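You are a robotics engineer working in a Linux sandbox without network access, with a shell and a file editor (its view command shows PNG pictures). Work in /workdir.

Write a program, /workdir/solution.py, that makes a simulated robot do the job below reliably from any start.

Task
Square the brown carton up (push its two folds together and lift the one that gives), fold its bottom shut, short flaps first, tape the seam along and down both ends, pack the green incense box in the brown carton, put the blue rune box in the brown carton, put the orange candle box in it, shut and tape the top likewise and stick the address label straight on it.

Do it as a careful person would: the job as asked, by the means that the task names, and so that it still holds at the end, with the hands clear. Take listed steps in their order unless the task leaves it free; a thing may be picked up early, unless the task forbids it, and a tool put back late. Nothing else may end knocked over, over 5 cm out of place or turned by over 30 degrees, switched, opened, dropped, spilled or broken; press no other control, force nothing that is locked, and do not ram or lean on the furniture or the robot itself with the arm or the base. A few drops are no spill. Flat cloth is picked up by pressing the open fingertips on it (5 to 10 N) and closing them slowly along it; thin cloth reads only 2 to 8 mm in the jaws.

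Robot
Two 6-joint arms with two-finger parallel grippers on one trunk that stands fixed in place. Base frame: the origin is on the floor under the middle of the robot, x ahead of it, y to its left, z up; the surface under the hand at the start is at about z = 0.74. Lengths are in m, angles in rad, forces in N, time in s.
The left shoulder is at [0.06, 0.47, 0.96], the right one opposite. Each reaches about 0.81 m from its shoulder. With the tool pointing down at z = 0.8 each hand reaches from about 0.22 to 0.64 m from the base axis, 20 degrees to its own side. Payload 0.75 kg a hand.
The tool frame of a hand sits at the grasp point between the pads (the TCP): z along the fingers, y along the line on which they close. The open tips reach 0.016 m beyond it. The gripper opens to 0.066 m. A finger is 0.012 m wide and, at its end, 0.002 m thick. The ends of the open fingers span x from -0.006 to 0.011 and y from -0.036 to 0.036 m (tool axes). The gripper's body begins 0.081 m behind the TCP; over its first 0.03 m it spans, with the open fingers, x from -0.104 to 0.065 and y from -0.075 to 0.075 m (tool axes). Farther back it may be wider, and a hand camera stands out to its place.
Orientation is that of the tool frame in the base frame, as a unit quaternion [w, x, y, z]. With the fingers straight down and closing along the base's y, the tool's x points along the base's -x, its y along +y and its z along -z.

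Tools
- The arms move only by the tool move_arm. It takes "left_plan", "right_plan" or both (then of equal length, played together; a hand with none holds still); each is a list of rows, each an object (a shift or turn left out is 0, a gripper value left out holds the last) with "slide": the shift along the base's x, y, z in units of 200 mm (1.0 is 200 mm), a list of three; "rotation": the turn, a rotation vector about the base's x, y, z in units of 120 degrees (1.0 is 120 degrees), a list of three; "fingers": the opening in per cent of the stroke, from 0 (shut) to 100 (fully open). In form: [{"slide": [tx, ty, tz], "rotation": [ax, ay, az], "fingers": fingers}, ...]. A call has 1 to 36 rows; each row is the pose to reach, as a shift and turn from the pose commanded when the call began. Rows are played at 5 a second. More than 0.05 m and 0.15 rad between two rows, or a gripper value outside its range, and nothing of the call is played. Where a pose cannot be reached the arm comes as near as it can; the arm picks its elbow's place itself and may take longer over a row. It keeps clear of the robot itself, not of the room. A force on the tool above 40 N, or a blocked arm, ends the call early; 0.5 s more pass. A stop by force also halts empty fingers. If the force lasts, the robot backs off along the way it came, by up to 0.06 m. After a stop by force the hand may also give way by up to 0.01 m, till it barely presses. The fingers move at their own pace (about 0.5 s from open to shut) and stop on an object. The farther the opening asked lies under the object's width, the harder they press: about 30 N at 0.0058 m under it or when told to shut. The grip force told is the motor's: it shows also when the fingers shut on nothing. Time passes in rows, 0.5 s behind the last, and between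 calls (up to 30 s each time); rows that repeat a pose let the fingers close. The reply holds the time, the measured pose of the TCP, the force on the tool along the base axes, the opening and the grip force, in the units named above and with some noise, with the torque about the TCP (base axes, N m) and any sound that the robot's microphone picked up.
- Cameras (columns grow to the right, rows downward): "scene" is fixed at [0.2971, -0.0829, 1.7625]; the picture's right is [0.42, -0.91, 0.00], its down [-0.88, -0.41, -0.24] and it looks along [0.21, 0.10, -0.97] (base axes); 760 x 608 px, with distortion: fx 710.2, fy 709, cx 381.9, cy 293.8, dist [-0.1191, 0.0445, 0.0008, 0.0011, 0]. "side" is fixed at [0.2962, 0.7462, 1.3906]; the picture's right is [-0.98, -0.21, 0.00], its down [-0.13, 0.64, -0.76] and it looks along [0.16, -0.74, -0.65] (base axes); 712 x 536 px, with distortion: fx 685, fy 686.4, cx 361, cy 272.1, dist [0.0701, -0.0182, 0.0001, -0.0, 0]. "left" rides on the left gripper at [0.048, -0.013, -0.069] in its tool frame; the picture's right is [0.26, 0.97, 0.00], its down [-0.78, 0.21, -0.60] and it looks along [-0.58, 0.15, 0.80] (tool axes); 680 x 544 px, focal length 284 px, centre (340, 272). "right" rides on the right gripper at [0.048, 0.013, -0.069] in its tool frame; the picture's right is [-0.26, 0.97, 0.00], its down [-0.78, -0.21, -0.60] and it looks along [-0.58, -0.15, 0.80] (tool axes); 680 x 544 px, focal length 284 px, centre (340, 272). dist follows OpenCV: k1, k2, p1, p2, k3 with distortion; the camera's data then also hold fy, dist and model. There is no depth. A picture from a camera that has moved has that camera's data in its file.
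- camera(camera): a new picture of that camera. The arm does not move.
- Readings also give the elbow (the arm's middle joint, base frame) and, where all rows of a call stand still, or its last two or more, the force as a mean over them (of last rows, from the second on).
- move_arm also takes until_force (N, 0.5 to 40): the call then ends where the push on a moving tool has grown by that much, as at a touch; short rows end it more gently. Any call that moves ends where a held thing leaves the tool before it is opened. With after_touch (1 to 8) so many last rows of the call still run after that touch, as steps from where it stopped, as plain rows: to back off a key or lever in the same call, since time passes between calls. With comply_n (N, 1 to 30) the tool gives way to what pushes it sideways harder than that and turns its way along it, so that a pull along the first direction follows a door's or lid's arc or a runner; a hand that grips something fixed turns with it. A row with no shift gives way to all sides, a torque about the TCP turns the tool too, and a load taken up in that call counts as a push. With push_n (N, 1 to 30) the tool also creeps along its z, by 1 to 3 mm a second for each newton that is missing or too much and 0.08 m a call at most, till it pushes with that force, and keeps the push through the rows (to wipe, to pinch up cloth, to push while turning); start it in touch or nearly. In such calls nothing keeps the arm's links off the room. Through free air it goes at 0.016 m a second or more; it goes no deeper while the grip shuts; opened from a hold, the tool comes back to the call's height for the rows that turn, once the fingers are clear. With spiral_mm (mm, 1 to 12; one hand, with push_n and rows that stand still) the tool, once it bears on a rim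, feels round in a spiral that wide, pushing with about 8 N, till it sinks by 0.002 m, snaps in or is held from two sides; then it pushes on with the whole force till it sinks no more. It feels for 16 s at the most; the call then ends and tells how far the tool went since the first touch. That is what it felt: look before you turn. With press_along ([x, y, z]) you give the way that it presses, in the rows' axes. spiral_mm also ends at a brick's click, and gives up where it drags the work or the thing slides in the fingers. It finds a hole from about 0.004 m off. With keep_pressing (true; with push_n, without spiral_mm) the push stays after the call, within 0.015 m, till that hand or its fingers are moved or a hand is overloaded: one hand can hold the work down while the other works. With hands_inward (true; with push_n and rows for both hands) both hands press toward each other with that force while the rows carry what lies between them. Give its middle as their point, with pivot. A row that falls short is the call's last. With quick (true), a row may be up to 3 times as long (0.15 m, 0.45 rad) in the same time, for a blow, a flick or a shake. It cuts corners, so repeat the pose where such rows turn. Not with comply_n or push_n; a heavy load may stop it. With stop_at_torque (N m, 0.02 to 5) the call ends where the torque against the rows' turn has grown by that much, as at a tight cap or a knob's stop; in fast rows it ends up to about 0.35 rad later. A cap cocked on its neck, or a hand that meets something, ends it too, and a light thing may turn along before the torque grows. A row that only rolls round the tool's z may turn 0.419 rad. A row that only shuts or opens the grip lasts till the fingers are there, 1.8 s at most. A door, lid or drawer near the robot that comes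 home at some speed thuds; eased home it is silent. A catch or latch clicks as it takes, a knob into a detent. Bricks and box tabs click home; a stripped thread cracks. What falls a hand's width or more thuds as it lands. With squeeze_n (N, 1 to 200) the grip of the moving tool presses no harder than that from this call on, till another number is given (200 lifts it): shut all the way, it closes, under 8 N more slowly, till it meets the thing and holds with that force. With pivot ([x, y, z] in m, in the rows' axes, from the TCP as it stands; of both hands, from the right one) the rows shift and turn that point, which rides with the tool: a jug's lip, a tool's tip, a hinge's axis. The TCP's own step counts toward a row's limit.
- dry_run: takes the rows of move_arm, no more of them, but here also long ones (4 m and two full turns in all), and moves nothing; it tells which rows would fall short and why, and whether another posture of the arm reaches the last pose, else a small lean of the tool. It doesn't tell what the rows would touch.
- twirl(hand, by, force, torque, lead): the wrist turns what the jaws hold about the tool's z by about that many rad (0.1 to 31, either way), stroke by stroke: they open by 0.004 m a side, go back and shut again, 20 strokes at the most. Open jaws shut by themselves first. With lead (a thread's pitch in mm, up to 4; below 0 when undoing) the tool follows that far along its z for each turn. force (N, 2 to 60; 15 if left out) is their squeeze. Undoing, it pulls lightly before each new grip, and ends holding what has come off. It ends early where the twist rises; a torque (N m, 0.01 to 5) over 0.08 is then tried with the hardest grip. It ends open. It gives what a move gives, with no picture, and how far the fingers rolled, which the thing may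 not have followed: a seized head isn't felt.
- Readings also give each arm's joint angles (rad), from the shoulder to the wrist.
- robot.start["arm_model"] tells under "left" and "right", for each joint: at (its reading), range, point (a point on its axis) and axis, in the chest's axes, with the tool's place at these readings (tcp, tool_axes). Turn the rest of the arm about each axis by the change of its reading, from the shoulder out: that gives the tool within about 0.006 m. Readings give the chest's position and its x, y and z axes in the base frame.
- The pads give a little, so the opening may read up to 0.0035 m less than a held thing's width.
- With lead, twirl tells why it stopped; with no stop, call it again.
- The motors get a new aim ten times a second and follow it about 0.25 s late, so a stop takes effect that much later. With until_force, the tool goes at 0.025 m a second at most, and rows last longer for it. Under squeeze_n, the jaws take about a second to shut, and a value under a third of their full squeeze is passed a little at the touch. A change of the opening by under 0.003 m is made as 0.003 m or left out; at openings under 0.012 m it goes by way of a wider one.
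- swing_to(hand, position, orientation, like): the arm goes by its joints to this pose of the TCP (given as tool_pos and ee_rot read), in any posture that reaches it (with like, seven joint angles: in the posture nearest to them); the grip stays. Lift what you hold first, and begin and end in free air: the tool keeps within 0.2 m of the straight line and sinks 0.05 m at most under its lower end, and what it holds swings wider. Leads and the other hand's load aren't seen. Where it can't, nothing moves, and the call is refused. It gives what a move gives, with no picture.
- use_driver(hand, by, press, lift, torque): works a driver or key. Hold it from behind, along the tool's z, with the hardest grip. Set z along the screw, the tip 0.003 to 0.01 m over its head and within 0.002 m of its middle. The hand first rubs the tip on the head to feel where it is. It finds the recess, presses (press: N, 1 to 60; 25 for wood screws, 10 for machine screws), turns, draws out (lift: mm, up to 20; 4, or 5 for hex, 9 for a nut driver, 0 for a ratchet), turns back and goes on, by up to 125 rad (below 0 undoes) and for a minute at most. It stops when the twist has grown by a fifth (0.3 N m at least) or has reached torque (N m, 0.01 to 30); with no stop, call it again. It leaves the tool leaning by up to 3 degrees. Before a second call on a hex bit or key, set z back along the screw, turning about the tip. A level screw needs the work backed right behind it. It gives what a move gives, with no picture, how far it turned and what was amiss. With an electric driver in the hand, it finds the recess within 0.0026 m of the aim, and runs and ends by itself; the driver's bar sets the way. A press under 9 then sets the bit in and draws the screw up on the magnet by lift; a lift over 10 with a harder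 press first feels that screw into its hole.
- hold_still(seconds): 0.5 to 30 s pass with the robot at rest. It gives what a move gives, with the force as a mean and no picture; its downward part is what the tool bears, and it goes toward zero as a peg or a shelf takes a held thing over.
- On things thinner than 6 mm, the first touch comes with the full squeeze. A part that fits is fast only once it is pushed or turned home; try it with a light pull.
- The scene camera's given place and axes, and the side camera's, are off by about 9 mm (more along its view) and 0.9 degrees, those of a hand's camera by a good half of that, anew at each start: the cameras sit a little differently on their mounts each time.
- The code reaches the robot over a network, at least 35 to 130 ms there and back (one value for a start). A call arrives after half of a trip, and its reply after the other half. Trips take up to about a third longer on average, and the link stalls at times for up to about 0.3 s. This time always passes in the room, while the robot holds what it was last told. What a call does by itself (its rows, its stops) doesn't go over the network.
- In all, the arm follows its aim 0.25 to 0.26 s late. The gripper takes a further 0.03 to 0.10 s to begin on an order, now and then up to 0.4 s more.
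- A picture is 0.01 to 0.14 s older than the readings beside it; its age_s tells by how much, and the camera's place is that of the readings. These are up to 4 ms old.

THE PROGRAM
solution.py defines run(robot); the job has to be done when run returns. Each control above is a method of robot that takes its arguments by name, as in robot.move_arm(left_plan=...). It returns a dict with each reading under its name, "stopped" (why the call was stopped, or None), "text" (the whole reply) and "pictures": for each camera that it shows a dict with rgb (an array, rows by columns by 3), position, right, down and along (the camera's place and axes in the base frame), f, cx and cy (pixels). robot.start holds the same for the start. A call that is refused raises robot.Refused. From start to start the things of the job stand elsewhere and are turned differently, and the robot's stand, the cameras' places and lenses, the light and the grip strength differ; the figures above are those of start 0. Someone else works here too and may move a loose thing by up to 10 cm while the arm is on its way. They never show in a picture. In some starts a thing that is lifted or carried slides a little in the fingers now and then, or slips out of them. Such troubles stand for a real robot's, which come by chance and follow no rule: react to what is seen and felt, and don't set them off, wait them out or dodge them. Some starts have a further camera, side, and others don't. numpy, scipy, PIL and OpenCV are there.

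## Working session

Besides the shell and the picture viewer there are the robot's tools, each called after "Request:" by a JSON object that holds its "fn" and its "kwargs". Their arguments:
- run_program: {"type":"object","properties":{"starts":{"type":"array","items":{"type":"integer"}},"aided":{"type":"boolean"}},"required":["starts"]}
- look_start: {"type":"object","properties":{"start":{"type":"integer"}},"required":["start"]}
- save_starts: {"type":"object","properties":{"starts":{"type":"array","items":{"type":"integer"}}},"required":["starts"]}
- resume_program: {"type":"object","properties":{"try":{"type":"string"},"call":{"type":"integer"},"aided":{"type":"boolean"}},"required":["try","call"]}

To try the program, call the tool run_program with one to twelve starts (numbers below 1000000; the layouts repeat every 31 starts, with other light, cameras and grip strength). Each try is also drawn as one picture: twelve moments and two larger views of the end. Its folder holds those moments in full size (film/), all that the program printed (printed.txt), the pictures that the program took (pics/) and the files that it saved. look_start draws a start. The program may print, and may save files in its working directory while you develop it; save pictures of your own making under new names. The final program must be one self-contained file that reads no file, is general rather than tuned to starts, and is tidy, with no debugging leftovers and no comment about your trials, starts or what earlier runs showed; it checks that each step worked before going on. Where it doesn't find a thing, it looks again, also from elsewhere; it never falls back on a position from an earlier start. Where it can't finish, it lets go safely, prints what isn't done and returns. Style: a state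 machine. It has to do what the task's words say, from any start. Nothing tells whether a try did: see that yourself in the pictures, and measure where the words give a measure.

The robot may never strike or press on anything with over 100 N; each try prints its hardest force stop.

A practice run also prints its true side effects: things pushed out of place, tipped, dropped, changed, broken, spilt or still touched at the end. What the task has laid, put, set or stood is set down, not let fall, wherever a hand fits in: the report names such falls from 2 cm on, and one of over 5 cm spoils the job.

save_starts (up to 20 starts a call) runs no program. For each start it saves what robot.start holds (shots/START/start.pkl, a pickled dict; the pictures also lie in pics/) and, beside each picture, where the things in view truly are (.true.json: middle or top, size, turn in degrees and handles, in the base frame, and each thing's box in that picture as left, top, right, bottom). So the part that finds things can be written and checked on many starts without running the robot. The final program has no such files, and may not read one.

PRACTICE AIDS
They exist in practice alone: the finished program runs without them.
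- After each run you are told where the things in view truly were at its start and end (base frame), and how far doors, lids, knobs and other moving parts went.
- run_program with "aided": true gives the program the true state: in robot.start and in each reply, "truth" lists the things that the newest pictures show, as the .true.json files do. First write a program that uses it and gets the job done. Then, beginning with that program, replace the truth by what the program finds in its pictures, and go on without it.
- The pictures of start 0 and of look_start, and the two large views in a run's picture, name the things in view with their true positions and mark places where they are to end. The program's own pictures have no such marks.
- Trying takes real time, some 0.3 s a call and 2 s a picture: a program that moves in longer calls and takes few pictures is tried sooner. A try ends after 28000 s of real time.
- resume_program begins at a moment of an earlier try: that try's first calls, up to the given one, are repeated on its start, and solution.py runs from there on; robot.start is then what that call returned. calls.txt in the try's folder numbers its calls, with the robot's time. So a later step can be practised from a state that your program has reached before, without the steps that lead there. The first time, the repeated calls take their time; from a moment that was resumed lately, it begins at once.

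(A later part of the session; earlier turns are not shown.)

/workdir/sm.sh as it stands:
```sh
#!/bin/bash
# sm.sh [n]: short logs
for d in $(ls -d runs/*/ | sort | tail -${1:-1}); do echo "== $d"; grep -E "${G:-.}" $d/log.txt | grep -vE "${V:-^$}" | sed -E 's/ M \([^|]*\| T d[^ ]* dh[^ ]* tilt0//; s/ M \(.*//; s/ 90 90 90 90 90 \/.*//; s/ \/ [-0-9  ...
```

```bash
cd /workdir && cat p/d_motion.py && ./sm.sh 6
```

```text
# ------------------------------------------------------------------ motion

class Arm(Limb):
    """One soft arm: where it is, where it is meant to be, and the command that takes it there."""

    def __init__(self, hand, side):
        super().__init__(side)
        self.hand, self.told = hand, Limb(side)                                         # as the robot believes it to be
        self.offsets = Guess(np.zeros(6), np.radians([0.8, 0.5, 0.5, 2.5, 1.6, 2.2]))   # true angles less readings
        self.camera = Camera(hand, self)
        self.read = self.goal = self.asked = self.sent = None
        self.adrift = True              # whether the robot's command may differ from the one sent
        self.rub = np.zeros(6)          # the side on which each joint's friction bears
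        self.trim = np.zeros(6)         # what feedback has added to the command
        self.force = np.zeros(3)        # with which it is pushing
        self.width = 0.0
        self.thing = self.grasp = self.held = self.load = None
        self.origin = None              # the pose in which it took what it holds
        self.carry(None)

    def carry(self, thing, grasp=Pose()):
        """Note what the hand holds, if anything, and that thing's pose in the tool frame."""
        self.thing, self.grasp = thing, grasp
        self.held = thing and thing.balls(grasp)
        self.load = (thing.weight * Z, grasp @ thing.balance) if thing else (np.zeros(3), TIP)

    def take(self, reply):
        q = np.delete(np.array(reply[self.hand + "_joint angles"], float), 2)
        tool, J = self.told.jacobian(q)
        self.read = q + np.linalg.pinv(J[:3], 0.05) @ (np.array(reply[self.hand + "_tool_pos"]) - tool.p)
        self.width = reply[self.hand + "_gripper_width"]

    def restart(self, reply):
        """The robot has put its command where the arm stands."""
        self.sent = Pose(reply[self.hand + "_tool_pos"], from_quat(reply[self.hand + "_ee_rot"]))
        self.goal, self.asked, self.adrift = self.q, self.read, True
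        self.rub, self.trim, self.force = np.zeros(6), np.zeros(6), np.zeros(3)

    @property
    def q(self):
        return self.read + self.offsets.value

    @property
    def pose(self):
        return self.fk(self.q)

    @property
    def aim(self):
        return self.fk(self.goal)

    def balls(self, postures=None, opening=None):
        postures = self.q[None] if postures is None else postures
        return self.cover(postures, self.width if opening is None else opening, self.held)

    def command(self, q, step=None):
        """The posture to ask for so that the arm goes to posture q, bearing its load and pushing as the step says."""
        self.rub = np.clip(self.rub + (q - self.goal) / 0.002, -1, 1)
        self.goal, self.force = q, step.force if step else np.zeros(3)
        sag, friction = self.sag_and_friction(q)
        lead = sag + friction * self.rub + self.trim
        tool, J = self.jacobian(q)
        for force, point in (self.load, (self.force, step.at if step else TIP)):
            lead = lead + J.T @ np.r_[force, np.cross(tool.R @ point, force)] / STIFFNESS
        return np.clip(q - self.offsets.value + lead, LIMITS[:, 0] + 0.003, LIMITS[:, 1] - 0.003)


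class Step:
    """A pose on a tool path, with the force to push with at a point of the tool."""

    def __init__(self, pose, force=(0, 0, 0), at=TIP):
        self.pose, self.force, self.at = pose, np.array(force, float), at

    def moved(self, shift):
        return Step(self.pose.moved(shift))

    def backed(self, distance):
        return Step(self.pose.backed(distance))

    def toward(self, other, t):
        point = Pose(other.at)
        pose = (self.pose @ point).toward(other.pose @ point, t) @ point.inv()
        return Step(pose, self.force + (other.force - self.force) * t, other.at)

    def rows_to(self, other, pace):
        shift, turn = self.pose.gap(other.pose)
        return math.ceil(max(1, shift / pace, turn / min(0.14, pace * 12), norm(other.force - self.force) / 2.6) - 0.05)


def touch(frame, point, axes, at=TIP, force=(0, 0, 0)):
    """The step that puts a point of the tool on a point of a frame; axes and force are given in that frame too."""
    return Step(frame @ Pose(point - axes @ at, axes), frame.R @ force, at)


def filled(steps, parts):
    """The steps after the first, each reached in its number of parts."""
    return [start.toward(end, (i + 1) / n) if i + 1 < n else end
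            for start, end, n in zip(steps, steps[1:], parts) for i in range(n)]


def rows_between(arm, start, end):
    """Into how many rows a move between two postures has to be cut."""
    n = max(1, math.ceil(np.abs(end - start).max() / 0.14))
    while True:
        tool = arm.fk(np.linspace(start, end, n + 1))
        shift = np.linalg.norm(np.diff(tool.p, axis=0), axis=1).max()
        turn = np.arccos(np.clip(((tool.R[1:] * tool.R[:-1]).sum(axis=(1, 2)) - 1) / 2, -1, 1)).max()
        worst = max(shift / 0.044, turn / 0.135)
        if worst <= 1:
            return n
        n = max(n + 1, math.ceil(n * worst))


class Body:
    """Both arms and the cameras, in true (calibrated) coordinates."""

    def __init__(self, robot):
        self.robot = robot
        self.arms = self.left, self.right = Arm("left", 1), Arm("right", -1)
        self.scene = Camera("scene")
        self.heard = ""
        for arm in self.arms:
            arm.take(robot.start)
            arm.restart(robot.start)
            View(arm.camera, robot.start["pictures"][arm.hand], self.arms)

    def other(self, arm):
        return self.left if arm is self.right else self.right

    def call(self, name, **arguments):
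        try:
            reply = getattr(self.robot, name)(**arguments)
        except self.robot.Refused as refusal:
            raise Trouble(f"{name} was refused: {refusal}") from None
        if "left_tool_pos" in reply:
            for arm in self.arms:
                arm.take(reply)
        self.heard += str(reply.get("heard") or "")
        return reply

    def listen(self):
        """What has been heard since this was last asked."""
        heard, self.heard = self.heard, ""
        return heard

    def picture(self, camera):
        return View(camera, self.call("camera", camera=camera.name)["pictures"][camera.name], self.arms)

    def check(self, reply, arms):
        fault = reply["stopped"] or next((key for key in reply if "out of reach" in key), None)
        if fault:
            for arm in arms:
                arm.restart(reply)
            raise Trouble(fault)

    def swing(self, arm, q, halvings=2):
        """Go to a posture by the joints, in shorter swings if need be; this also fixes what the command is."""
        start, asked = arm.goal, arm.command(q)
        pose = arm.told.fk(asked)
        try:
            reply = self.call("swing_to", hand=arm.hand, position=pose.p.tolist(), orientation=to_quat(pose.R),
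                              like=np.insert(asked, 2, 0).tolist())
        except Trouble:
            arm.goal = start
            if not halvings:
                raise
            for posture in ((start + q) / 2, q):
                self.swing(arm, posture, halvings - 1)
        else:
            arm.asked, arm.sent, arm.adrift = asked, pose, False
            self.check(reply, [arm])

    def resume(self, arm):
        """At the start and after a stop, the command is only roughly known; a small swing upwards fixes it."""
        if arm.adrift:
            self.swing(arm, arm.goal - vec(0, 0.03, 0, 0, 0, 0))

    def play(self, plans, opening=None, **options):
        """Play lists of (posture, step), one for each arm, together."""
        rows = {arm: [] for arm in plans}
        for i in range(max(len(plan) for plan in plans.values())):
            asked = {arm: arm.command(*plan[min(i, len(plan) - 1)]) for arm, plan in plans.items()}
            parts = max(rows_between(arm, arm.asked, asked[arm]) for arm in plans)
            for arm in plans:
                rows[arm] += [arm.told.fk(q) for q in np.linspace(arm.asked, asked[arm], parts + 1)[1:]]
                arm.asked = asked[arm]
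        fingers = {} if opening is None else {"fingers": float(np.clip(opening / STROKE * 100, 0, 100))}
        for first in range(0, len(rows[next(iter(plans))]), 36):
            arguments = dict(options)
            for arm in plans:
                base, part = arm.sent, rows[arm][first:first + 36]
                arguments[arm.hand + "_plan"] = [{"slide": ((pose.p - base.p) / 0.2).tolist(), **fingers,
                                                  "rotation": (lg(pose.R @ base.R.T) / rad(120)).tolist()} for pose in part]
                arm.sent = part[-1]
            self.check(self.call("move_arm", **arguments), plans)

    def follow(self, paths, pace=0.025, opening=None):
        """Go straight from step to step at so many metres a row; the arms' lists are equally long and run together."""
        paths = {arm: [Step(arm.aim, arm.force)] + steps for arm, steps in paths.items()}
        parts = np.max([[a.rows_to(b, pace) for a, b in zip(steps, steps[1:])] for steps in paths.values()], axis=0)
        plans = {}
        for arm, steps in paths.items():
            steps = filled(steps, parts)
            postures = arm.ik([step.pose for step in steps], np.sign(arm.goal[4]))
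            if ease(np.vstack([arm.goal, postures])) < -0.12:
                raise Trouble(f"the {arm.hand} arm cannot follow its path")
            plans[arm] = list(zip(postures, steps))
        self.play(plans, opening)

    def pass_through(self, arm, postures, opening=None):
        """Go through postures by the joints. A straight wrist is crossed by swings, as tool paths stick there."""
        fine = [q for a, b in zip([arm.goal] + postures, postures)
                for q in a + (b - a) * ramp(0, 1, 0.13 / max(np.abs(b - a).max(), 1e-6))[:, None]]
        run, crossing = [], abs(arm.goal[4]) < STRAIGHT_WRIST * 0.9
        for q in fine:
            bent = abs(q[4]) > STRAIGHT_WRIST * 0.9
            if bent and not crossing:
                run.append((q, None))
                continue
            if run:
                self.play({arm: run}, opening)
            run, crossing = [], not bent
            if bent or (np.abs(q - arm.goal).max() > 0.45 and abs(q[4]) > 0.06):
                self.swing(arm, q)
        if run or opening is not None:
            self.play({arm: run or [(arm.goal, None)]}, opening)

    def settle(self, *arms, within=0.0012):
        """In free air, take out what is left between aim and reading."""
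        for _ in range(3):
            off = [arm for arm in arms
                   if norm(arm.pose @ TIP - arm.aim @ TIP) > within or arm.pose.gap(arm.aim)[1] > 0.012]
            if not off:
                break
            for arm in off:
                error = arm.goal - arm.q
                matters = np.abs(error) > vec(1, 1, 1.5, 2.5, 2.5, 5) * 1e-3
                turning = matters & (np.sign(error) != np.sign(arm.rub))
                arm.rub = np.where(matters, np.sign(error), arm.rub)
                arm.trim = np.clip(arm.trim + np.where(turning, 0.3, 0.9) * error * matters, -0.06, 0.06)
            self.play({arm: [(arm.goal, None)] for arm in off})

    def feel(self, steps, height, point):
        """Lower hands under their steps till a point of each bears on a level top; tells how far off that reads."""
        for depth, pace in ((0.008, 0.012), (-0.007, 0.003)):
            self.follow({arm: [step.moved(Z * (height + depth - (step.pose @ point)[2]))] for arm, step in steps.items()}, pace)
            if depth > 0:
                self.settle(*steps)
        return {arm: (arm.pose @ point)[2] - height for arm in steps}

    def grip(self, arms, opening):
        self.play({arm: [(arm.goal, None)] * 2 for arm in arms}, opening)
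== runs/091_start108/
0 SURVEY 2 0 -0 0 0
58 LINE_UP cf0.92 w1.00 2 0 0 0 0
72 SQUARE cf0.86 feel(-0,-0) w0.99 77 0 0 0 0
100 STAND cf0.86 w0.96 86 -8 -8 1 0
121 TRUE_UP cf0.90 w0.96 87 -8 -9 1 0
142 SHORT_FLAPS cf0.96 w0.82 87 63 62 -2 -1
155 LONG_FLAPS cf0.71 w0.96 90 85 85 35 30
190 CREASE cf0.99 w0.77
204 TURN cf0.93 w0.94 90 86 86 43 43
219 TAKE_GUN cf0.87 w21.8 90 86 86 43 43
    (162, 2) -146,-40 -126,-45r -126,-43 -126,-40 -127,-29r -126,-18 -127,-7r -124,5r -100,30S -103,15r -5,27rr 144,-6rrrr 127,-13r 127,-16 126,-22r 126,-32 126,-42r 126,-52 126,-57 183,65/-4S
238 TAPE rg0.59/14(-1,0,-2) cf0.82 FLAWED
293 INSPECT_TAPE #################0.62 #####0.56
    (162, 2) -138,-39 -127,-48r -127,-48 -127,-44 -126,-33r -126,-24 -126,-14r -127,-7 -107,26 -111,14r 2,22S 135,-4 127,-11r 127,-11 127,-19r 127,-28 126,-37 127,-49 187,56S
296 TAPE rg0.58/15(-4,2,-1) cf0.82 FLAWED
346 INSPECT_TAPE #################0.56 #####0.56
    (162, 2) -137,-43 -126,-48r -127,-48 -126,-48 -126,-41/4 -126,-31/4r -126,-24/5 -126,-11/4r -126,-6/4 -110,25 -109,15r -0,23r 139,2rrrrrr 126,-7r 126,-8 126,-14 126,-23r 126,-36 127,-47r 126,-50 187,58/-4S
349 TAPE rg0.58/12(-4,-0,-3) rg0.49/12(-4,3,-1) cf0.80 OK
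410 INSPECT_TAPE #################0.63 #####0.58
413 PUT_GUN tr0.88
427 TURN cf0.91 w0.93
441 TIP_OVER cf0.88 w0.99 90 0 0 1 -0
458 STAND cf0.73 w0.94 90 -8 -8 1 -0
483 SPREAD cf0.94 w0.94 90 -8 -8 -40 -36
497 SPREAD cf0.96 w0.93 90 -41 -42 -40 -36
511 PICK cf0.98 w34.6 90 -41 -42 -40 -36
524 STOW cf0.87 w0.94 tr0.82 green(2,46,-32)2 90 -41 -42 -40 -36
542 PICK cf1.00 w51.5 90 -41 -42 -40 -36
555 STOW cf0.80 w0.92 tr0.81 blue (-42,-24,-29)-0 90 -41 -42 -40 -36
574 PICK cf1.00 w54.3 90 -41 -42 -40 -36
586 STOW cf0.87 w0.94 tr0.71 orang(48,-23,-20)-0 90 -41 -42 -40 -36
605 SHORT_FLAPS cf0.93 w0.94 90 62 62 -40 -36
620 LONG_FLAPS cf0.91 w0.95 90 84 84 27 24
659 CREASE cf0.97 w0.92 90 86 86 44 44
673 TURN cf0.96 w0.95 90 86 86 44 44
688 TAKE_GUN cf0.87 w21.6 90 86 86 44 44
    (147, 20) -141,-40 -126,-45 -126,-47r -127,-46/4 -126,-44/7 -126,-36/7r -126,-28/7 -126,-20/8 -126,-10/8r -109,14/5r -109,27 -109,14 -9,28rr 141,-1rrrrr 127,-14 126,-11r 126,-21 127,-35 126,-52/-4rSr 187,63/-5S
706 TAPE rg0.63/15(-4,1,-1) cf0.93 FLAWED
757 INSPECT_TAPE #################0.63 #####0.59
    (147, 20) -133,-40 -126,-45r -126,-46 -126,-47/5 -125,-45/8 -126,-41/9 -126,-34/10r -126,-25/10 -126,-13/10r -126,-3/10 -109,25 -117,9r 1,22r 137,1rrrrrr 127,-16r 127,-14 127,-26r 127,-40 127,-56/-4Sr 190,54/-5S
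760 TAPE rg0.66/15(-2,1,-3) cf0.82 FLAWED
calls 815 cpu 148
== runs/091_start35/
0 SURVEY 2 0 -0 0 0
50 LINE_UP cf0.90 w1.00 2 0 -0 0 0
64 SQUARE cf0.92 feel(0,-2) w0.97 77 0 -0 0 0
90 STAND cf0.82 w0.98 88 -8 -9 1 0
112 SHORT_FLAPS cf0.99 w0.88 87 64 60 -2 -1
127 LONG_FLAPS cf0.72 w0.95 90 86 85 36 26
162 CREASE cf0.97 w0.94 90 86 86 44 44
174 TURN cf0.99 w0.94 90 86 86 44 43
187 TAKE_GUN cf0.82 w21.6 90 86 86 44 43
    (172, 2) -142,-36 -127,-40 -126,-43r -126,-35r -126,-23 -126,-13r -126,-4 -104,15rS -102,28 -103,15r -4,25rr 141,-1rrrr 126,-15r 126,-14 126,-20r 126,-31 126,-44r 126,-54 185,60S
197 TAPE rg0.68/8(-5,2,-4) rg0.54/7(-2,2,-3) cf0.85 FLAWED
259 INSPECT_TAPE #################0.57 #####0.44
    (172, 2) -139,-39 -126,-43r -126,-41 -127,-35r -126,-25 -127,-13r -124,3 -100,27rS -107,14r -7,25rr 140,-1rrrr 126,-12r 127,-14 126,-20r 126,-28 126,-41r 126,-54 184,61S
262 TAPE rg0.70/8(-6,3,-2) cf0.84 FLAWED
312 INSPECT_TAPE #################0.61 #####0.46
    (172, 2) -138,-37 -127,-43r -126,-42 -126,-36r -126,-27 -127,-15r -127,-3 -113,12r -106,25S -109,14r -4,22r 131,1rrrrrr 126,-14r 127,-12 127,-20r 127,-29 126,-43r 127,-50 191,55S
315 TAPE rg0.69/8(-6,1,-1) cf0.83 FLAWED
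367 INSPECT_TAPE #################0.61 #####0.47
370 PUT_GUN tr0.92
386 TURN cf0.92 w0.91
400 TIP_OVER cf0.82 w0.99 90 0 -0 1 -0
417 STAND cf0.77 w0.96 90 -7 -9 1 -0
442 SPREAD cf0.95 w0.98 90 -7 -9 -40 -36
456 SPREAD cf0.94 w0.96 90 -41 -41 -40 -36
470 PICK cf0.97 w34.3 90 -41 -41 -40 -36
482 STOW cf0.88 w0.95 tr0.90 green(-12,46,-32)1 90 -41 -41 -40 -36
499 PICK cf1.00 w51.5 90 -41 -41 -40 -36
513 STOW cf0.85 w0.93 tr0.83 blue (-43,-24,-29)-0 90 -41 -41 -40 -36
531 PICK cf1.00 w54.3 90 -41 -41 -40 -36
540 STOW cf0.89 w0.95 tr0.71 orang(46,-24,-20)-0 90 -41 -41 -40 -36
553 SHORT_FLAPS cf0.91 w0.91 90 61 60 -40 -36
567 LONG_FLAPS cf0.88 w0.94 90 84 84 26 24
601 CREASE cf0.94 w0.93 90 86 86 44 45
613 TURN cf0.97 w0.95 90 86 86 44 44
  #639 STOP stopped in row 7 (right hand): the held thing left the tool; the commanded pose is now the measured one
628 TAKE_GUN TROUBLE #639 stopped in row 7 (right hand): the held thing left the tool; the commanded pose is now the measured one ['follow', 'play', 'check'] cf0.82 w21.6 last0.82 90 86 86 44 44
639 RECOVER 90 86 86 44 44
650 TAKE_GUN cf0.81 w21.6 90 86 86 44 44
    (147, 27) -136,-36 -126,-48 -127,-50r -127,-50/6 -126,-49/8 -126,-42/10 -126,-32/9r -126,-25/9 -126,-14/10r -126,-0/9 -97,17/5S -110,23 -111,14r -7,24 133,1rrrrr 127,-13r 127,-12 126,-32/-5r 126,-45/-6 196,57/-6S
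672 TAPE rg0.73/12(-3,1,-3) rg0.59/12(-1,1,-3) cf0.90 FLAWED
731 INSPECT_TAPE #......##########-0.01 #####0.37
    (152, 27) -133,-39 -126,-42 -126,-41r -126,-42/5 -126,-41/8 -127,-37/9r -127,-26/9 -126,-17/9r -126,-7/9 -98,15/6rS -107,30 -111,14 -3,23rS 134,-8rrrrr 127,-18r 127,-18 128,-44/-7r 126,-48/-7 127,-53/-7Sr 203,51/-7S
734 TAPE rg0.70/12(-5,1,-3) cf0.83 FLAWED
calls 779 cpu 131
== runs/091_start38/
0 SURVEY 2 0 -0 0 0
50 SQUARE cf0.87 feel(1,-2) w0.96 78 0 -0 0 0
79 STAND cf0.78 w0.97 89 -8 -9 1 0
101 SHORT_FLAPS cf0.98 w0.92 87 63 61 -2 -1
116 LONG_FLAPS cf0.76 w0.87 90 86 85 35 29
156 CREASE cf0.96 w0.73 90 86 86 45 45
170 TURN cf0.76 w0.84 90 86 86 43 43
185 TAKE_GUN cf0.92 w21.8 90 86 86 43 43
    (172, 2) -145,-42 -126,-43r -127,-45 -127,-37r -127,-27 -126,-16r -126,-7 -117,10r -102,30S -104,14r -5,26rr 142,-6rrr 126,-15r 127,-15 126,-19 127,-28r 126,-38r 126,-51 126,-56 180,58S
201 TAPE rg0.77/15(0,3,-4) cf0.78 FLAWED
259 INSPECT_TAPE #################0.48 #####0.49
    (172, 2) -142,-44 -126,-48r -126,-49 -126,-39 -126,-30r -126,-19 -126,-9r -111,26 -116,9r -2,15rS 131,2 127,-6r 126,-1 127,-9 127,-23 127,-30 127,-44 127,-47 186,52S
262 TAPE rg0.77/15(-5,2,-5) cf0.79 FLAWED
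314 INSPECT_TAPE #################0.46 #####0.49
    (172, 2) -136,-45 -126,-52 -126,-54 -126,-48r -126,-38 -127,-26r -126,-18r -126,-11 -116,25 -121,7r -1,16rrS 135,6rrrrr 127,-6r 124,3r 118,7 119,8/5 118,7/8 118,9/11 202,52/-5S
317 TAPE rg0.78/12(-5,4,-4) rg0.62/11(-2,3,-3) cf0.80 FLAWED
378 INSPECT_TAPE #################0.51 #####0.50
381 PUT_GUN tr0.86
397 TURN cf0.85 w0.92
412 TIP_OVER cf0.86 w0.94 90 0 -0 1 -0
428 STAND cf0.72 w0.96 90 -8 -8 1 -0
450 SPREAD cf0.94 w0.96 90 -8 -8 -42 -37
464 SPREAD cf0.91 w0.96 90 -41 -41 -42 -37
477 PICK cf0.85 w34.2 90 -41 -41 -42 -37
492 STOW cf0.90 w0.95 tr0.84 green(-13,45,-32)1 90 -41 -41 -42 -37
509 PICK cf1.00 w53.3 90 -41 -41 -42 -37
522 STOW cf0.83 w0.94 tr0.84 blue (-42,-20,-29)-0 90 -41 -41 -42 -37
541 PICK cf1.00 w54.4 90 -41 -41 -42 -37
552 STOW cf0.92 w0.95 tr0.79 orang(46,-23,-20)-0 90 -41 -41 -42 -37
571 SHORT_FLAPS cf0.93 w0.91 90 61 61 -42 -37
586 LONG_FLAPS cf0.94 w0.86 90 83 84 24 23
626 LONG_FLAPS cf0.86 w0.84 90 83 84 26 24
668 CREASE cf0.95 w0.86 90 86 86 44 44
682 TURN cf0.93 w0.86 90 86 86 44 44
697 TAKE_GUN cf0.93 w21.8 90 86 86 44 44
    (147, 23) -143,-42 -126,-48r -125,-46 -126,-46/4 -126,-43/6 -126,-34/6r -126,-23/6 -126,-17/6 -126,-7/6r -120,8/5 -108,21S -118,9r -3,22r 137,-2Srrrrrr 127,-9r 126,-5 126,-18 126,-32r 127,-49r 126,-56Sr 184,57/-4S
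712 TAPE rg0.76/10(-1,2,-6) rg0.61/10(1,4,-4) cf0.89 FLAWED
777 INSPECT_TAPE ###....##########-0.01 #####0.50
    (147, 27) -135,-43 -126,-45 -126,-45r -126,-46/6 -126,-46/9 -126,-36/9r -126,-28/9 -126,-19/9 -126,-10/9r -126,-4/9 -107,27 -107,14r -7,23rr 138,-3rrrr 127,-13r 127,-9 127,-25r 126,-42 126,-51/-4Sr 195,55/-4S
780 TAPE rg0.80/11(-3,3,-4) cf0.77 FLAWED
calls 836 cpu 133
== runs/091_start50/
0 SURVEY 2 0 -0 0 0
50 LINE_UP cf0.81 w0.95 2 0 -0 0 0
62 SQUARE cf0.85 feel(2,-1) w0.96 77 0 -0 0 0
85 STAND cf0.80 w0.97 87 -8 -9 1 0
107 TRUE_UP cf0.87 w0.96 89 -8 -9 1 0
129 SHORT_FLAPS cf0.88 w0.88 87 63 61 -2 -1
143 LONG_FLAPS cf0.67 w0.94 90 86 85 36 30
175 CREASE cf0.95 w0.82
189 TURN cf0.97 w0.94 90 86 86 44 43
202 TAKE_GUN cf0.77 w21.6 90 86 86 44 43
    (172, 2) -143,-35 -126,-43r -126,-42 -126,-36r -127,-24 -126,-12r -126,-3 -108,14r -102,26S -102,14r -7,25rr 142,1rrrr 126,-16r 126,-17 126,-23r 126,-30 126,-42r 127,-57 180,60S
214 TAPE rg0.78/5(-7,2,-2) rg0.59/4(-2,2,-3) cf0.92 FLAWED
280 INSPECT_TAPE #################0.53 #####0.52
    (172, 2) -141,-36 -127,-40r -127,-38 -126,-32r -126,-22 -126,-13r -123,4r -102,27S -101,15r -4,24rr 140,-4rrr 126,-16r 126,-16 126,-21r 127,-31 127,-44r 126,-53 182,60S
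283 TAPE rg0.71/4(-10,2,0) cf0.92 FLAWED
335 INSPECT_TAPE #################0.50 #####0.53
    (172, 2) -139,-35 -127,-40r -127,-40 -126,-33r -126,-24 -126,-11r -126,-4 -106,16r -102,26S -100,15r -4,24rr 139,-3rrr 126,-18r 126,-17 126,-24r 127,-33 126,-43r 126,-52 126,-60 181,59S
338 TAPE rg0.71/5(-7,4,-1) cf0.92 FLAWED
390 INSPECT_TAPE #################0.46 #####0.56
393 PUT_GUN tr0.90
409 TURN cf0.88 w0.89
423 TIP_OVER cf0.85 w0.93 90 0 -0 1 -0
438 STAND cf0.64 w0.94 90 -8 -9 1 -0
464 SPREAD cf0.88 w0.96 90 -8 -9 -40 -37
478 SPREAD cf0.90 w0.93 90 -42 -41 -40 -37
492 PICK cf0.88 90 -42 -41 -40 -37
501 PICK cf0.69 w36.2 90 -42 -41 -40 -37
517 STOW cf0.87 w0.93 tr0.91 green(1,46,-32)-4 90 -42 -41 -40 -37
533 PICK cf1.00 w51.4 90 -42 -41 -40 -37
545 STOW cf0.82 w0.93 tr0.75 blue (-44,-25,-29)-1 90 -42 -41 -40 -37
561 PICK cf1.00 w54.2 90 -42 -41 -40 -37
571 STOW cf0.88 w0.92 tr0.68 orang(46,-23,-20)0 90 -42 -41 -40 -37
586 SHORT_FLAPS cf0.86 w0.87 90 62 62 -40 -37
599 LONG_FLAPS cf0.91 w0.90 90 84 84 27 24
640 CREASE cf0.95 w0.89 90 86 86 44 44
654 TURN cf0.93 w0.93 90 86 86 44 44
667 TAKE_GUN cf0.78 w21.8 90 86 86 44 44
    (147, 17) -139,-36 -126,-36 -125,-36r -126,-38 -126,-35/5r -126,-28/6 -126,-16/6r -126,-7/5 -98,15 -109,30 -106,14r -7,26rr 138,-4rrrr 126,-17r 126,-14 127,-28r 126,-37 126,-49r 127,-58Sr 184,57S
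683 TAPE rg0.80/5(-7,3,-1) rg0.72/4(-6,2,-2) cf0.97 FLAWED
743 INSPECT_TAPE #################0.47 #####0.39
    (147, 17) -130,-46 -126,-46r -126,-47 -126,-46/5 -126,-45/7 -126,-37/8 -126,-29/8r -126,-19/8 -126,-7/8r -105,15/5r -113,22S -118,8r -1,15rr 125,2Srrrrrr 127,-20r 126,-20 127,-53/-9rSr 185,40/-6S
746 TAPE rg0.74/5(-8,1,-2) cf0.82 FLAWED
calls 796 cpu 138
== runs/091_start90/
0 SURVEY 2 0 -0 0 0
60 LINE_UP cf0.95 w0.99 2 0 -0 0 0
73 LINE_UP cf0.97 w0.97 2 0 -0 0 0
88 LINE_UP cf0.94 w1.00 2 0 -0 0 0
101 SQUARE cf0.88 feel(2,-3) w0.96 77 0 -0 0 0
129 STAND cf0.80 w0.94 87 -8 -10 1 0
152 TRUE_UP cf0.86 w0.94 89 -8 -10 1 0
173 SHORT_FLAPS cf0.89 w0.87 87 65 60 -2 -1
188 LONG_FLAPS cf0.72 w0.91 90 85 85 35 30
222 CREASE cf0.86 w0.66
235 TURN cf0.95 w0.93 90 86 86 44 44
249 TAKE_GUN cf0.90 w21.6 90 86 86 44 44
    (172, 2) -140,-39 -127,-43 -126,-43r -126,-34r -126,-26 -126,-15r -127,-3 -105,15r -104,27S -105,15 -8,27rrr 138,1rrrrr 126,-11r 127,-10 126,-14 126,-25r 127,-37 126,-49r 180,62S
261 TAPE rg0.76/16(-2,2,-3) cf0.82 FLAWED
314 INSPECT_TAPE #################0.58 #####0.65
    (172, 2) -137,-43 -127,-47r -127,-44 -127,-38 -127,-28r -127,-19 -126,-9r -125,1 -111,27rS -115,11 -7,19r 132,4Srrrrrr 127,-7r 125,0 126,1r 126,-19r 126,-32 126,-41r 126,-49 178,59S
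317 TAPE rg0.76/16(-4,3,-3) cf0.91 FLAWED
372 INSPECT_TAPE #################0.61 #####0.65
    (172, 2) -135,-43 -127,-46r -126,-44 -126,-40 -126,-30r -126,-20 -126,-7r -110,27 -116,9r -11,20 131,4Srrrrrrr 126,-5r 125,0 126,-9 126,-19r 127,-32 126,-43r 126,-49 179,58S
375 TAPE rg0.79/17(-2,4,-3) cf0.89 FLAWED
424 INSPECT_TAPE #################0.62 #####0.66
427 PUT_GUN tr0.85
440 TURN cf0.95 w0.91
455 TIP_OVER cf0.84 w0.95 90 0 -0 1 1
472 STAND cf0.79 w0.94 90 -7 -10 1 0
498 SPREAD cf0.94 w0.94 90 -7 -10 -39 -39
512 SPREAD cf0.94 w0.95 90 -42 -41 -39 -39
524 PICK cf0.98 w34.3 90 -42 -41 -39 -39
536 STOW cf0.89 w0.97 tr0.90 green(-8,45,-32)1 90 -42 -41 -39 -39
550 PICK cf1.00 w51.4 90 -42 -41 -39 -39
560 STOW cf0.85 w0.94 tr0.75 blue (-42,-21,-29)-0 90 -42 -41 -39 -39
579 PICK cf1.00 w54.2 90 -42 -41 -39 -39
591 STOW cf0.90 w0.96 tr0.81 orang(45,-21,-20)-1 90 -42 -41 -39 -39
608 SHORT_FLAPS cf0.92 w0.93 90 61 61 -39 -39
623 LONG_FLAPS cf0.93 w0.91 90 84 84 27 22
665 CREASE cf0.95 w0.86 90 87 86 44 45
679 TURN cf0.82 w0.95 90 86 86 44 44
692 TAKE_GUN cf0.91 w21.6 90 86 86 44 44
    (147, 20) -141,-41 -126,-46r -127,-47 -126,-47/4 -126,-48/7 -127,-39/8 -126,-27/7r -126,-15/7r -127,-4/7 -110,25 -111,13r -1,25S 138,5rrrrrr 127,-7r 127,-6 127,-13 127,-29r 126,-41 127,-49 182,60SrS
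706 TAPE rg0.79/19(-3,1,-2) rg0.79/19(-1,1,-4) cf0.95 FLAWED
767 INSPECT_TAPE #......##########-0.01 #####0.57
    (147, 17) -132,-42 -126,-46 -126,-48r -126,-48/6 -126,-48/8 -126,-42/9 -126,-32/9r -126,-21/9 -126,-11/9r -126,-5/9 -114,24 -117,9 5,18rS 127,4 128,-7 119,7 119,9 119,9/6 119,8/7 119,9/10 119,8/11 194,50/-4
770 TAPE rg0.78/18(-2,3,-4) cf0.85 FLAWED
calls 825 cpu 202
== runs/091_start98/
0 SURVEY 2 0 -0 0 0
50 SQUARE cf0.84 feel(1,-1) w0.97 77 0 -0 0 0
79 STAND cf0.77 w0.99 88 -8 -8 1 0
101 SHORT_FLAPS cf0.98 w0.87 87 61 58 -2 -1
114 LONG_FLAPS cf0.73 w0.94 90 85 85 35 30
150 CREASE cf0.92 w0.21 90 86 86 44 44
164 TURN cf0.97 w0.92 90 86 86 43 43
177 TAKE_GUN cf0.85 w21.8 90 86 86 43 43
    (172, 2) -146,-35 -126,-44r -126,-42 -126,-36r -126,-24 -126,-12r -126,-4 -104,14r -101,28S -104,15r -5,30rr 144,-1rrrr 127,-16r 126,-15 126,-21r 127,-36 126,-43r 126,-54 186,64/-4S
192 TAPE rg0.62/11(-4,3,-1) rg0.59/11(-5,2,-4) cf0.79 FLAWED
251 INSPECT_TAPE #################0.63 #####0.59
    (172, 2) -138,-42 -127,-41r -126,-42 -126,-39 -126,-28r -126,-15r -126,-4 -115,12r -104,30S -104,15r -7,26rr 140,0rrrr 126,-9r 126,-7 127,-16 126,-24r 127,-38 126,-47r 126,-52 185,63S
254 TAPE rg0.65/11(-7,4,-3) cf0.77 FLAWED
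303 INSPECT_TAPE #################0.63 #####0.59
    (172, 2) -137,-40 -126,-46r -126,-45 -126,-39 -126,-31r -126,-19 -126,-7r -126,-2 -108,28 -113,13r -2,23 140,1Srrrr 126,-10r 127,-10 126,-12 126,-26r 127,-37 127,-49r 126,-54 185,60S
306 TAPE rg0.73/11(-6,3,-4) cf0.77 FLAWED
358 INSPECT_TAPE #################0.63 #####0.60
361 PUT_GUN tr0.90
379 TURN cf0.83 w0.88
394 TIP_OVER cf0.84 w0.94 90 0 -0 1 -0
409 STAND cf0.74 w0.95 90 -9 -8 1 -0
435 SPREAD cf0.88 w0.95 90 -9 -8 -39 -36
449 SPREAD cf0.82 w0.94 90 -42 -41 -39 -36
461 PICK cf1.00 w34.3 90 -42 -41 -39 -36
479 STOW cf0.88 w0.93 tr0.88 green(-13,44,-32)-1 90 -42 -41 -39 -36
495 PICK cf1.00 90 -42 -41 -39 -36
503 PICK cf1.00 90 -42 -41 -39 -36
515 PICK cf1.00 90 -42 -41 -39 -36
526 PICK cf0.99 90 -42 -41 -39 -36
537 PICK cf1.00 90 -42 -41 -39 -36
calls 548 cpu 98
```

```bash
cd /workdir && cat v/ft.py; cat ck.py; ls runs/091_start108/ | head -80; tail -5 runs/091_start98/log.txt | cut -c1-300; cat runs/091_start98/printed.txt | tail
```

```text
import sys as _sys
_fo = Body.follow
FT = {'lines': set(), 'pace': 0.005, 'quiet': True, 'pic': False}
def gun_line(j, tag, h):
    a = j.right; U = j.carton.top.inv(); g = TRUTH.get('red tape gun'); tc = true_carton(0); M = U @ a.pose @ a.grasp
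    c, hd = U @ vec(*g['centre']), U @ vec(*g['handles'][0]); d, m = c - hd, M.R @ vec(0.094, 0.018, 0); th = wrap(math.atan2(d[0], d[2]) - math.atan2(m[0], m[2]))
    r = c + Ry(th) @ M.R @ vec(0.141, -0.05, 0); r[1] += (d - m)[1] * 1.5; car = U @ tc[0].p + Z * 0.0505 if tc else np.zeros(3)
    x = Ry(th) @ M.R @ X; fl = tc[2]['top' if j.carton.bottom_shut else 'bottom'] if tc else []
    log('   ', tag, ncall(), f"w{a.width * 1e3:.1f} true{mm(r - car)} s{deg(math.atan2(-x[2], x[0])) % 360:.0f} t{deg(th):.0f}", *['%.0f' % f for f in fl[2:]], j.heard[h:].replace('rip', 'r').replace(', ', ''))
def _dfo(j, paths, pace=0.025, *a, **k):
    f = _sys._getframe(1)
    if f.f_code.co_name != 'go' or j.right.thing is not j.gun: return _fo(j, paths, pace, *a, **k)
    line = f.f_back.f_lineno % 100; arm = j.right
    if line in FT['lines']:
        steps = [Step(arm.aim, arm.force)] + paths[arm]
        for s in filled(steps, [p.rows_to(q, FT['pace']) for p, q in zip(steps, steps[1:])]):
            h = len(j.heard); _fo(j, {arm: [s]}, 0.05); gun_line(j, line, h)
    else:
        h = len(j.heard); _fo(j, paths, pace, *a, **k)
        if not FT['quiet']: gun_line(j, line, h)
    if line == FT.get('stop'): raise Halt
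Body.follow = _dfo
"""load a checkpoint offline"""
exec(open('/workdir/core.py').read())
import io,__main__
def load(run,call):
    f=glob.glob(f'/workdir/runs/{run}*/ck_{call:04d}_*.pkl')[0]
    j=Job(Still(shot(6)))
    class U(pickle.Unpickler):
        def persistent_load(s,n): return j.robot if n=='robot' else globals()[n]
    n,d,T,S=U(open(f,'rb')).load(); j.__dict__.update(d); j.T=T; return j
def views_of(j,run,calls):
    """the pictures of these calls as views, with j's calibration"""
    d=glob.glob(f'/workdir/runs/{run}*')[0]; start,rec=pickle.load(open(d+'/rec.pkl','rb')); out=[]
    files=[f for f in sorted(glob.glob(d+'/pics/*.png'),key=lambda f:int(f.split('/')[-1].split('_')[0])) if '/000_' not in f]
    base=min(int(os.path.basename(f)[3:7]) for f in glob.glob(d+'/ck_*.pkl')); n=sum(r[0]=='camera' and bool(r[2]) for r in rec); files=files[len(files)-n:]; k=0
    if 'left_tool_pos' in start:
        for a in j.arms: a.take(start)
    for i,(name,cam,r) in enumerate(rec[:max(calls)-base]):
        if 'left_tool_pos' in r:
            for a in j.arms: a.take(r)
        if name=='camera' and r:
            if base+i+1 in calls: v=View({'scene':j.scene,'side':Camera('side'),'left':j.left.camera,'right':j.right.camera}[cam],pic(files[k]),j.arms); v.truth={t['name']:t for t in r.get('truth',[])}; v.file=files[k]; out.append(v)
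            k+=1
    return out
calls.txt
ck_0000_SURVEY.pkl
ck_0058_LINE_UP.pkl
ck_0072_SQUARE.pkl
ck_0100_STAND.pkl
ck_0121_TRUE_UP.pkl
ck_0142_SHORT_FLAPS.pkl
ck_0155_LONG_FLAPS.pkl
ck_0190_CREASE.pkl
ck_0204_TURN.pkl
ck_0219_TAKE_GUN.pkl
ck_0238_TAPE.pkl
ck_0293_INSPECT_TAPE.pkl
ck_0296_TAPE.pkl
ck_0346_INSPECT_TAPE.pkl
ck_0349_TAPE.pkl
ck_0410_INSPECT_TAPE.pkl
ck_0413_PUT_GUN.pkl
ck_0427_TURN.pkl
ck_0441_TIP_OVER.pkl
ck_0458_STAND.pkl
ck_0483_SPREAD.pkl
ck_0497_SPREAD.pkl
ck_0511_PICK.pkl
ck_0524_STOW.pkl
ck_0542_PICK.pkl
ck_0555_STOW.pkl
ck_0574_PICK.pkl
ck_0586_STOW.pkl
ck_0605_SHORT_FLAPS.pkl
ck_0620_LONG_FLAPS.pkl
ck_0659_CREASE.pkl
ck_0673_TURN.pkl
ck_0688_TAKE_GUN.pkl
ck_0706_TAPE.pkl
ck_0757_INSPECT_TAPE.pkl
ck_0760_TAPE.pkl
ck_0815_END.pkl
ck_0815_INSPECT_TAPE.pkl
film
film.png
log.txt
pics
printed.txt
rec.pkl
solution.py
503 PICK cf1.00 M (423,-10,793) h88 90 -43 -41 -40 -37 | T d(-2,2,1) dh0.5 tilt0 90 -42 -41 -39 -36 / 90 90 90 90
515 PICK cf1.00 M (423,-10,793) h88 90 -43 -41 -40 -37 | T d(-2,2,1) dh0.5 tilt0 90 -42 -41 -39 -36 / 90 90 90 90
526 PICK cf0.99 M (423,-10,793) h88 90 -43 -41 -40 -37 | T d(-2,2,1) dh0.5 tilt0 90 -42 -41 -39 -36 / 90 90 90 90
537 PICK cf1.00 M (423,-10,793) h88 90 -43 -41 -40 -37 | T d(-3,2,1) dh0.5 tilt0 90 -42 -41 -39 -36 / 90 90 90 90
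calls 548 cpu 98
```

```bash
cd /workdir && cat p/i_pack.py
```

```text
# ------------------------------------------------------------------ packing and labelling

FLOOR = -HEIGHT + 0.0045        # of the carton's inside, from its top
BERTHS = {"green incense box": (0, 0.048), "blue rune box": (-0.042, -0.02), "orange candle box": (0.048, -0.02)}
PINCH = 0.013 - LABEL_LENGTH / 2                        # where along the label it is taken
HANGING = (0.005, 0.005, 0.005, 0.03, 0.1, 0.12)        # spreads of its pose in the fingers


def box_grip(box, lean, roll, along, tilt=0):
    """The tool in a box's frame, holding it across its width. Tilted sideways, it rights the box as it closes."""
    return touch(Pose(), vec(along, 0, box.half[2] - 0.017), Rx(rad(tilt)) @ aim(0, lean, roll)).pose


def label_grip(frame, grip, x, z, out=0.0):
    """The fingertips, one over the other, with the label's end at a place in a frame, or so far out from there.

    By the grip's pitch they bend that end up; with a swivel they come from one side and take it by the corner.
    """
    pitch, swivel, roll = grip
    corner = vec(np.interp(abs(swivel), (25, 90), (0, -0.005)), np.interp(swivel, (-45, 45), (0.025, -0.025)), 0)
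    return touch(frame, vec(x, 0, z) + corner - Rz(rad(swivel)) @ X * out, Ry(rad(pitch)) @ aim(swivel, 90, roll))


def peeling(frame, bank, *grip):
    """The steps that take the label from its place. Where the reach is short, the hand is raised by a bank angle."""
    steps = [label_grip(frame, grip, *place) for place in (
        (PINCH, 0.02, 0.036), (PINCH, 0, 0.026), (PINCH, 0), (-0.046, 0.03), (-0.05, 0.06), (-0.06, 0.1), (-0.08, 0.15))]
    tilt = rv(frame.R @ X * -math.copysign(rad(bank), grip[1]))
    return [touch(Pose(), step.pose @ TIP, tilt @ step.pose.R) for step in steps]


def sticking(frame, *grip):
    """The steps that lay the hanging label on a frame, far end first, and let go of it."""
    arc = [(LABEL_LENGTH / 2 - math.sqrt(0.01 - z * z), z) for z in (0.05, 0.03, 0.014)]
    places = [(-0.02, 0.11), (-0.02, 0.068)] + arc + [(PINCH, 0.017, 0.033), (PINCH, 0.06, 0.07)]
    return [label_grip(frame, grip, *place) for place in places]


def dabbing(frame, x, heading, lean):
    return [touch(frame, vec(x, 0, z), aim(heading, lean), REAR_CORNER, -Z * force)
            for z, force in ((0.03, 0), (0, 0), (0, 6), (0, 6), (0, 0), (0.012, 0))]


class PackWork(TapeWork):
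    """Putting the boxes into the carton and the label onto it."""

    def __init__(self, robot):
        super().__init__(robot)
        self.label_hold = None          # the grip with which the label was taken
        self.label_laid = False         # on the carton, but not yet inspected

    def stowing(self, arm, box, grasp):
        """The best way to set a box, held so, down at its berth in the carton; None if there is none."""
        (x, y), top = BERTHS[box.name], self.carton.top

        def make(tilt, pitch, turn, shift, sideways):
            R = Rx(rad(tilt)) @ Ry(rad(pitch)) @ Rz(rad(turn))
            down = Step(top @ Pose((x + shift, y + sideways, FLOOR + np.abs(R[2]) @ box.half + 0.002), R) @ grasp.inv())
            above = down.moved(Z * 0.075 - top.R @ Y * y * 0.3)
            return [above.moved(Z * 0.06), above, down.moved(Z * 0.02), down]

        solids, opening = self.obstacles(box), 2 * box.half[1] + 0.008
        options = around((0, 8, 16, 24, -8, -16), (0, 7, -7), (0, 180), (0, 0.01, -0.01), (0, -0.006 * np.sign(y)))
        return best_way(arm, make, options, lambda q: clearance(arm.cover(q, opening), solids),
                        strays(0, (0.002, 0.008, 0, 2, 4)), least=-0.002, enough=0.007)

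    def picking(self, arm, box, opening):
        """The best way to take a box so that it can then be put into the carton."""
        grips = around((10, 20, 0, 30, 40), (0, 180), (0, -box.half[0] * 0.35))
        stowings = {grip: self.stowing(arm, box, box_grip(box, *grip).inv()) for grip in grips}

        def make(turn, tilt, *grip):
            step = Step(box.pose @ Pose(R=Rz(rad(turn))) @ box_grip(box, *grip, tilt))
            return [step.backed(0.04), step, step.moved(Z * 0.03).backed(0.02), step.moved(Z * 0.05).backed(0.06)]

        def cost(turn, tilt, *grip):
            return 0.2 - stowings[grip].merit + 0.001 * grip[0] + abs(grip[2]) + 0.006 * abs(tilt)

        turns = (0, 180) if box.half[0] > box.half[1] else (0, 90, 180, 270)
        options = [(*way, *grip) for way in around(turns, (0, 9, -9)) for grip in grips if stowings[grip]]
        return self.plan(arm, make, options, cost, enough=0.008, opening=opening, moving=[box], touching=self.trays)

    def draw_near(self, arm, box):
        """Drag a box under a fingertip towards the shoulder, if there is a way."""
        outwards = deg(math.atan2(*(box.centre - arm.shoulder)[1::-1]))

        def shift(turn, distance):
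            return Rz(rad(outwards + turn)) @ -X * distance

        def make(turn, distance, lean):
            way = shift(turn, distance)
            return [touch(Pose(box.centre + Z * box.half[2]), way * share + Z * height, aim(outwards, lean), REAR_CORNER,
                          (unit(way) * 1.5 - Z * 4.5) * push)
                    for share, height, push in ((0, 0.035, 0), (0, 0, 0), (0, 0, 1), (1, 0, 1), (1, 0, 0), (1, 0.035, 0))]

        def free(*way):
            places = [box.pose.moved(shift(*way) * share) for share in (0.35, 0.7, 1)]
            return self.room_for(box.parts[0], places, box, *self.trays) > 0.006

        options = [(*way, lean) for way in around(range(-75, 76, 15), (0.07, 0.05, 0.035)) if free(*way)
                   for lean in (45, 55, 35, 25)]
        way = best_way(arm, make, options, self.room(arm, touching=[box]), strays((0, 0.07, 45), (0.002, 3, 0.002)))
        if way:
            self.follow({arm: self.come_to(box, {arm: way}, 0)[arm][1:]}, 0.008)
            box.put(box.ground.moved(shift(*way.option[:2])))
        return way

    def pick(self, box):
        """Take a box. One that is awkward to take is only drawn nearer this time."""
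        self.spot(box)
        arm, opening = self.arm_for(box), min(STROKE, 2 * box.half[1] + 0.02)
        if merit(self.picking, arm, box, opening) < 0.25 and self.draw_near(arm, box):
            return
        way = self.picking(arm, box, opening)
        steps = self.come_to(box, {arm: way}, opening)[arm]
        self.follow({arm: [steps[1].backed(0.025)]}, 0.012)
        self.settle(arm)
        self.follow({arm: steps[1:2]}, 0.007)
        self.take(arm, box, box_grip(box, *way.option[2:]).inv(), 2 * box.half[1] - 0.008)
        self.follow({arm: steps[2:]}, 0.012)

    def stow(self, arm):
        box, carton = arm.thing, self.carton
        way = self.stowing(arm, box, arm.grasp)
        if way is None:
            raise NoWay(f"there is no way into the carton for the {box.name}")
        steps = self.come_to(carton, {arm: way}, None)[arm]
        self.follow({arm: steps[1:2]}, 0.015)
        self.settle(arm)
        self.follow({arm: steps[2:]}, 0.008)
        placed = arm.aim @ arm.grasp
        self.release(arm, 2 * box.half[1] + 0.008)
        box.put(flat_pose(*placed.p[:2], placed.yaw))
        self.count_in(box)
        self.follow({arm: steps[2::-1]}, 0.015)
        views = self.watch(**{name: (carton.flap(name), 6) for name in carton.FLAPS})
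        del carton.contents[box]
        if self.track(box, views) < SURE * 0.7:
            self.retrieve(box)
        else:
            self.count_in(box)

    def count_in(self, box):
        pose = self.carton.top.inv() @ box.pose
        self.carton.contents[box] = flat_pose(*pose.p[:2], pose.yaw, FLOOR + box.half[2])

    def retrieve(self, box):
        """Find a box that has left the fingers, on whichever face. Seen nowhere, it lies where it was let go of."""
        self.rest()
        view, left_at, finds = self.picture(self.scene), (box.faces[0], box.ground), []
        for size in box.faces:
            box.lay(size)
            finds.append((self.search(box, [view], (0.5, 0), 0.7), size, box.ground))
        share, *found = max(finds, key=lambda find: find[0])
        size, ground = found if share > SURE else left_at
        box.lay(size)
        box.put(ground)
        if (np.abs(self.carton.top.inv() @ box.centre)[:2] < (HALF_LENGTH, HALF_WIDTH)).all():
            self.count_in(box)
        elif share > SURE:
            self.seat(box)
            self.things.append(box)

    def put_down(self, arm):
        """Return a box or the label to where it was taken from."""
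        steps = [Step(arm.origin.moved(Z * 0.05)), Step(arm.origin)]
        self.travel(arm, self.plan(arm, lambda: steps, [()], least=-1).postures[0])
        self.follow({arm: steps}, 0.008)
        self.release(arm, min(STROKE, arm.width + 0.02))
        self.withdraw(arm)

    # -------------------------------------------------------------- the label

    def label_frame(self, turn, side):
        """A place for the label on the carton: along the seam, on one of the flaps."""
        return self.carton.top @ flat_pose(0, 0.028 * side, rad(turn), BOARD)

    def laying(self, *grip):
        """The best ways to lay the label on the carton with this grip, and to press it on with the other hand."""
        left, solids, touchable = self.left, self.surroundings(self.carton), [self.table] + self.carton.solids()
        lay = best_way(left, lambda *place: sticking(self.label_frame(*place), *grip), around((180, 0), (1, -1)),
                       lambda postures: clearance(left.cover(postures, 0.012), solids, touchable), least=0, enough=0.006)
        if lay is None:
            raise NoWay("the carton is out of the label's reach")
        press = self.plan(self.right, partial(dabbing, self.label_frame(*lay.option), 0.04),
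                          around(range(0, 360, 30), (45, 35, 55)), strays((180, 45), (0.0004, 0.003)),
                          touching=[self.carton], other=swept(left.cover(lay.postures[-7:], 0.012)))
        return {"lay": lay, "press": press}

    def peelings(self):
        """For each grip that can take the label from the feeder, the best way; the best of these first."""
        room, ways = self.room(self.left, 0.026, [self.feeder], [self.carton]), []
        for grip in around((30, 22), (0, 25, -25, 50, -50, 70, -70, 90, -90, 100, -100), (90, -90)):
            ways.append(best_way(self.left, lambda *option: peeling(self.feeder.pose, *option),
                                 [(bank, *grip) for bank in (0, 10, 20) if abs(grip[1]) > 60 or not bank], room,
                                 strays((0, 30, 0, 0), (0.008, 0.005, 0.0015, 0)), enough=0.006))
        return sorted(filter(None, ways), key=lambda way: -way.merit)

    def labelling(self, peelings):
        """The first of these ways to take the label with which it can then be laid on the carton."""
        room = self.room(self.left, 0.026, [self.feeder])
        for peel in peelings:
            if room(peel.postures).min() > 0.002 and merit(self.laying, *peel.option[1:]) > 0.3:
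                return {"peel": peel, **self.laying(*peel.option[1:])}
        raise NoWay("the label cannot be brought to the carton")

    def labelling_place(self):
        def place(ahead, aside, turn):
            return flat_pose(self.station().p[0] + ahead, aside, rad(turn))

        plan = partial(self.labelling, self.peelings())
        return None if merit(plan) > 0 else self.place_for(
            plan, around((0, 0.04), (0, -0.04, -0.08), (90, 120, 60, 150, 165, 45)), place, strays((0, 0, 120), (2, 1, 0.002)))

    def label_on_feeder(self, views):
        return agreement(self.feeder, views, self.things, [0]) > SURE

    def peel(self):
        left, feeder = self.left, self.feeder
        if not self.label_on_feeder(self.spot(feeder)):
            raise Trouble("there is no label on the feeder")
        way = self.labelling(self.peelings())["peel"]
        steps = self.come_to(feeder, {left: way}, 0.026)[left]
        self.follow({left: steps[1:2]}, 0.01)
        self.settle(left)
        self.follow({left: steps[2:3]}, 0.006)
        self.label_hold = grip = way.option[1:]
        hanging = Pose(X * PINCH, Ry(rad(grip[0] + 13))) @ Pose(-X * PINCH)
        self.take(left, self.label, label_grip(Pose(), grip, PINCH, 0).pose.inv() @ hanging, -1)
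        self.follow({left: steps[3:]}, 0.006)

    def stick(self):
        left, right, label = self.left, self.right, self.label
        lay, press = self.laying(*self.label_hold).values()
        self.approach({left: lay}, None)
        self.confirm(self.carton)
        views, held = [self.picture(self.scene)], left.pose @ left.grasp
        label.put(held)
        seen = self.track(label, views, HANGING, (8, 5, 3, 2)) > SURE
        if not seen and self.label_on_feeder(views):
            self.release(left, 0.02)
            raise Trouble("the label has stayed on the feeder")
        frame = self.label_frame(*lay.option)
        steps = sticking(frame @ Pose(R=Rz(wrap(held.yaw - label.pose.yaw) * seen)), *self.label_hold)
        self.follow({left: steps[:-2]}, 0.005)
        left.carry(None)
        label.put(frame)
        self.label_laid = True
        self.approach({right: press}, 0)
        self.follow({right: dabbing(frame, 0.04, *press.option)[1:4]}, 0.008)
        self.grip([left], 0.012)
        self.follow({left: steps[-2:]}, 0.006)
        self.rest(left)
        dabs = [step for x in (0.01, -0.02, -0.048) for step in dabbing(frame, x, *press.option)[1:]]
        self.follow({right: dabbing(frame, 0.04, *press.option)[4:] + dabs}, 0.008)
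        self.withdraw(right)

    def label_is_on(self):
        """Look whether the label lies on the carton's top, and straight."""
        label, views = self.label, self.look_round()
        self.locate(views)
        return (self.track(label, views, ROUGHLY, (20, 12, 6, 3, 2)) > SURE
                and abs(wrap(label.pose.yaw - self.carton.ground.yaw, math.pi)) < rad(8))
```

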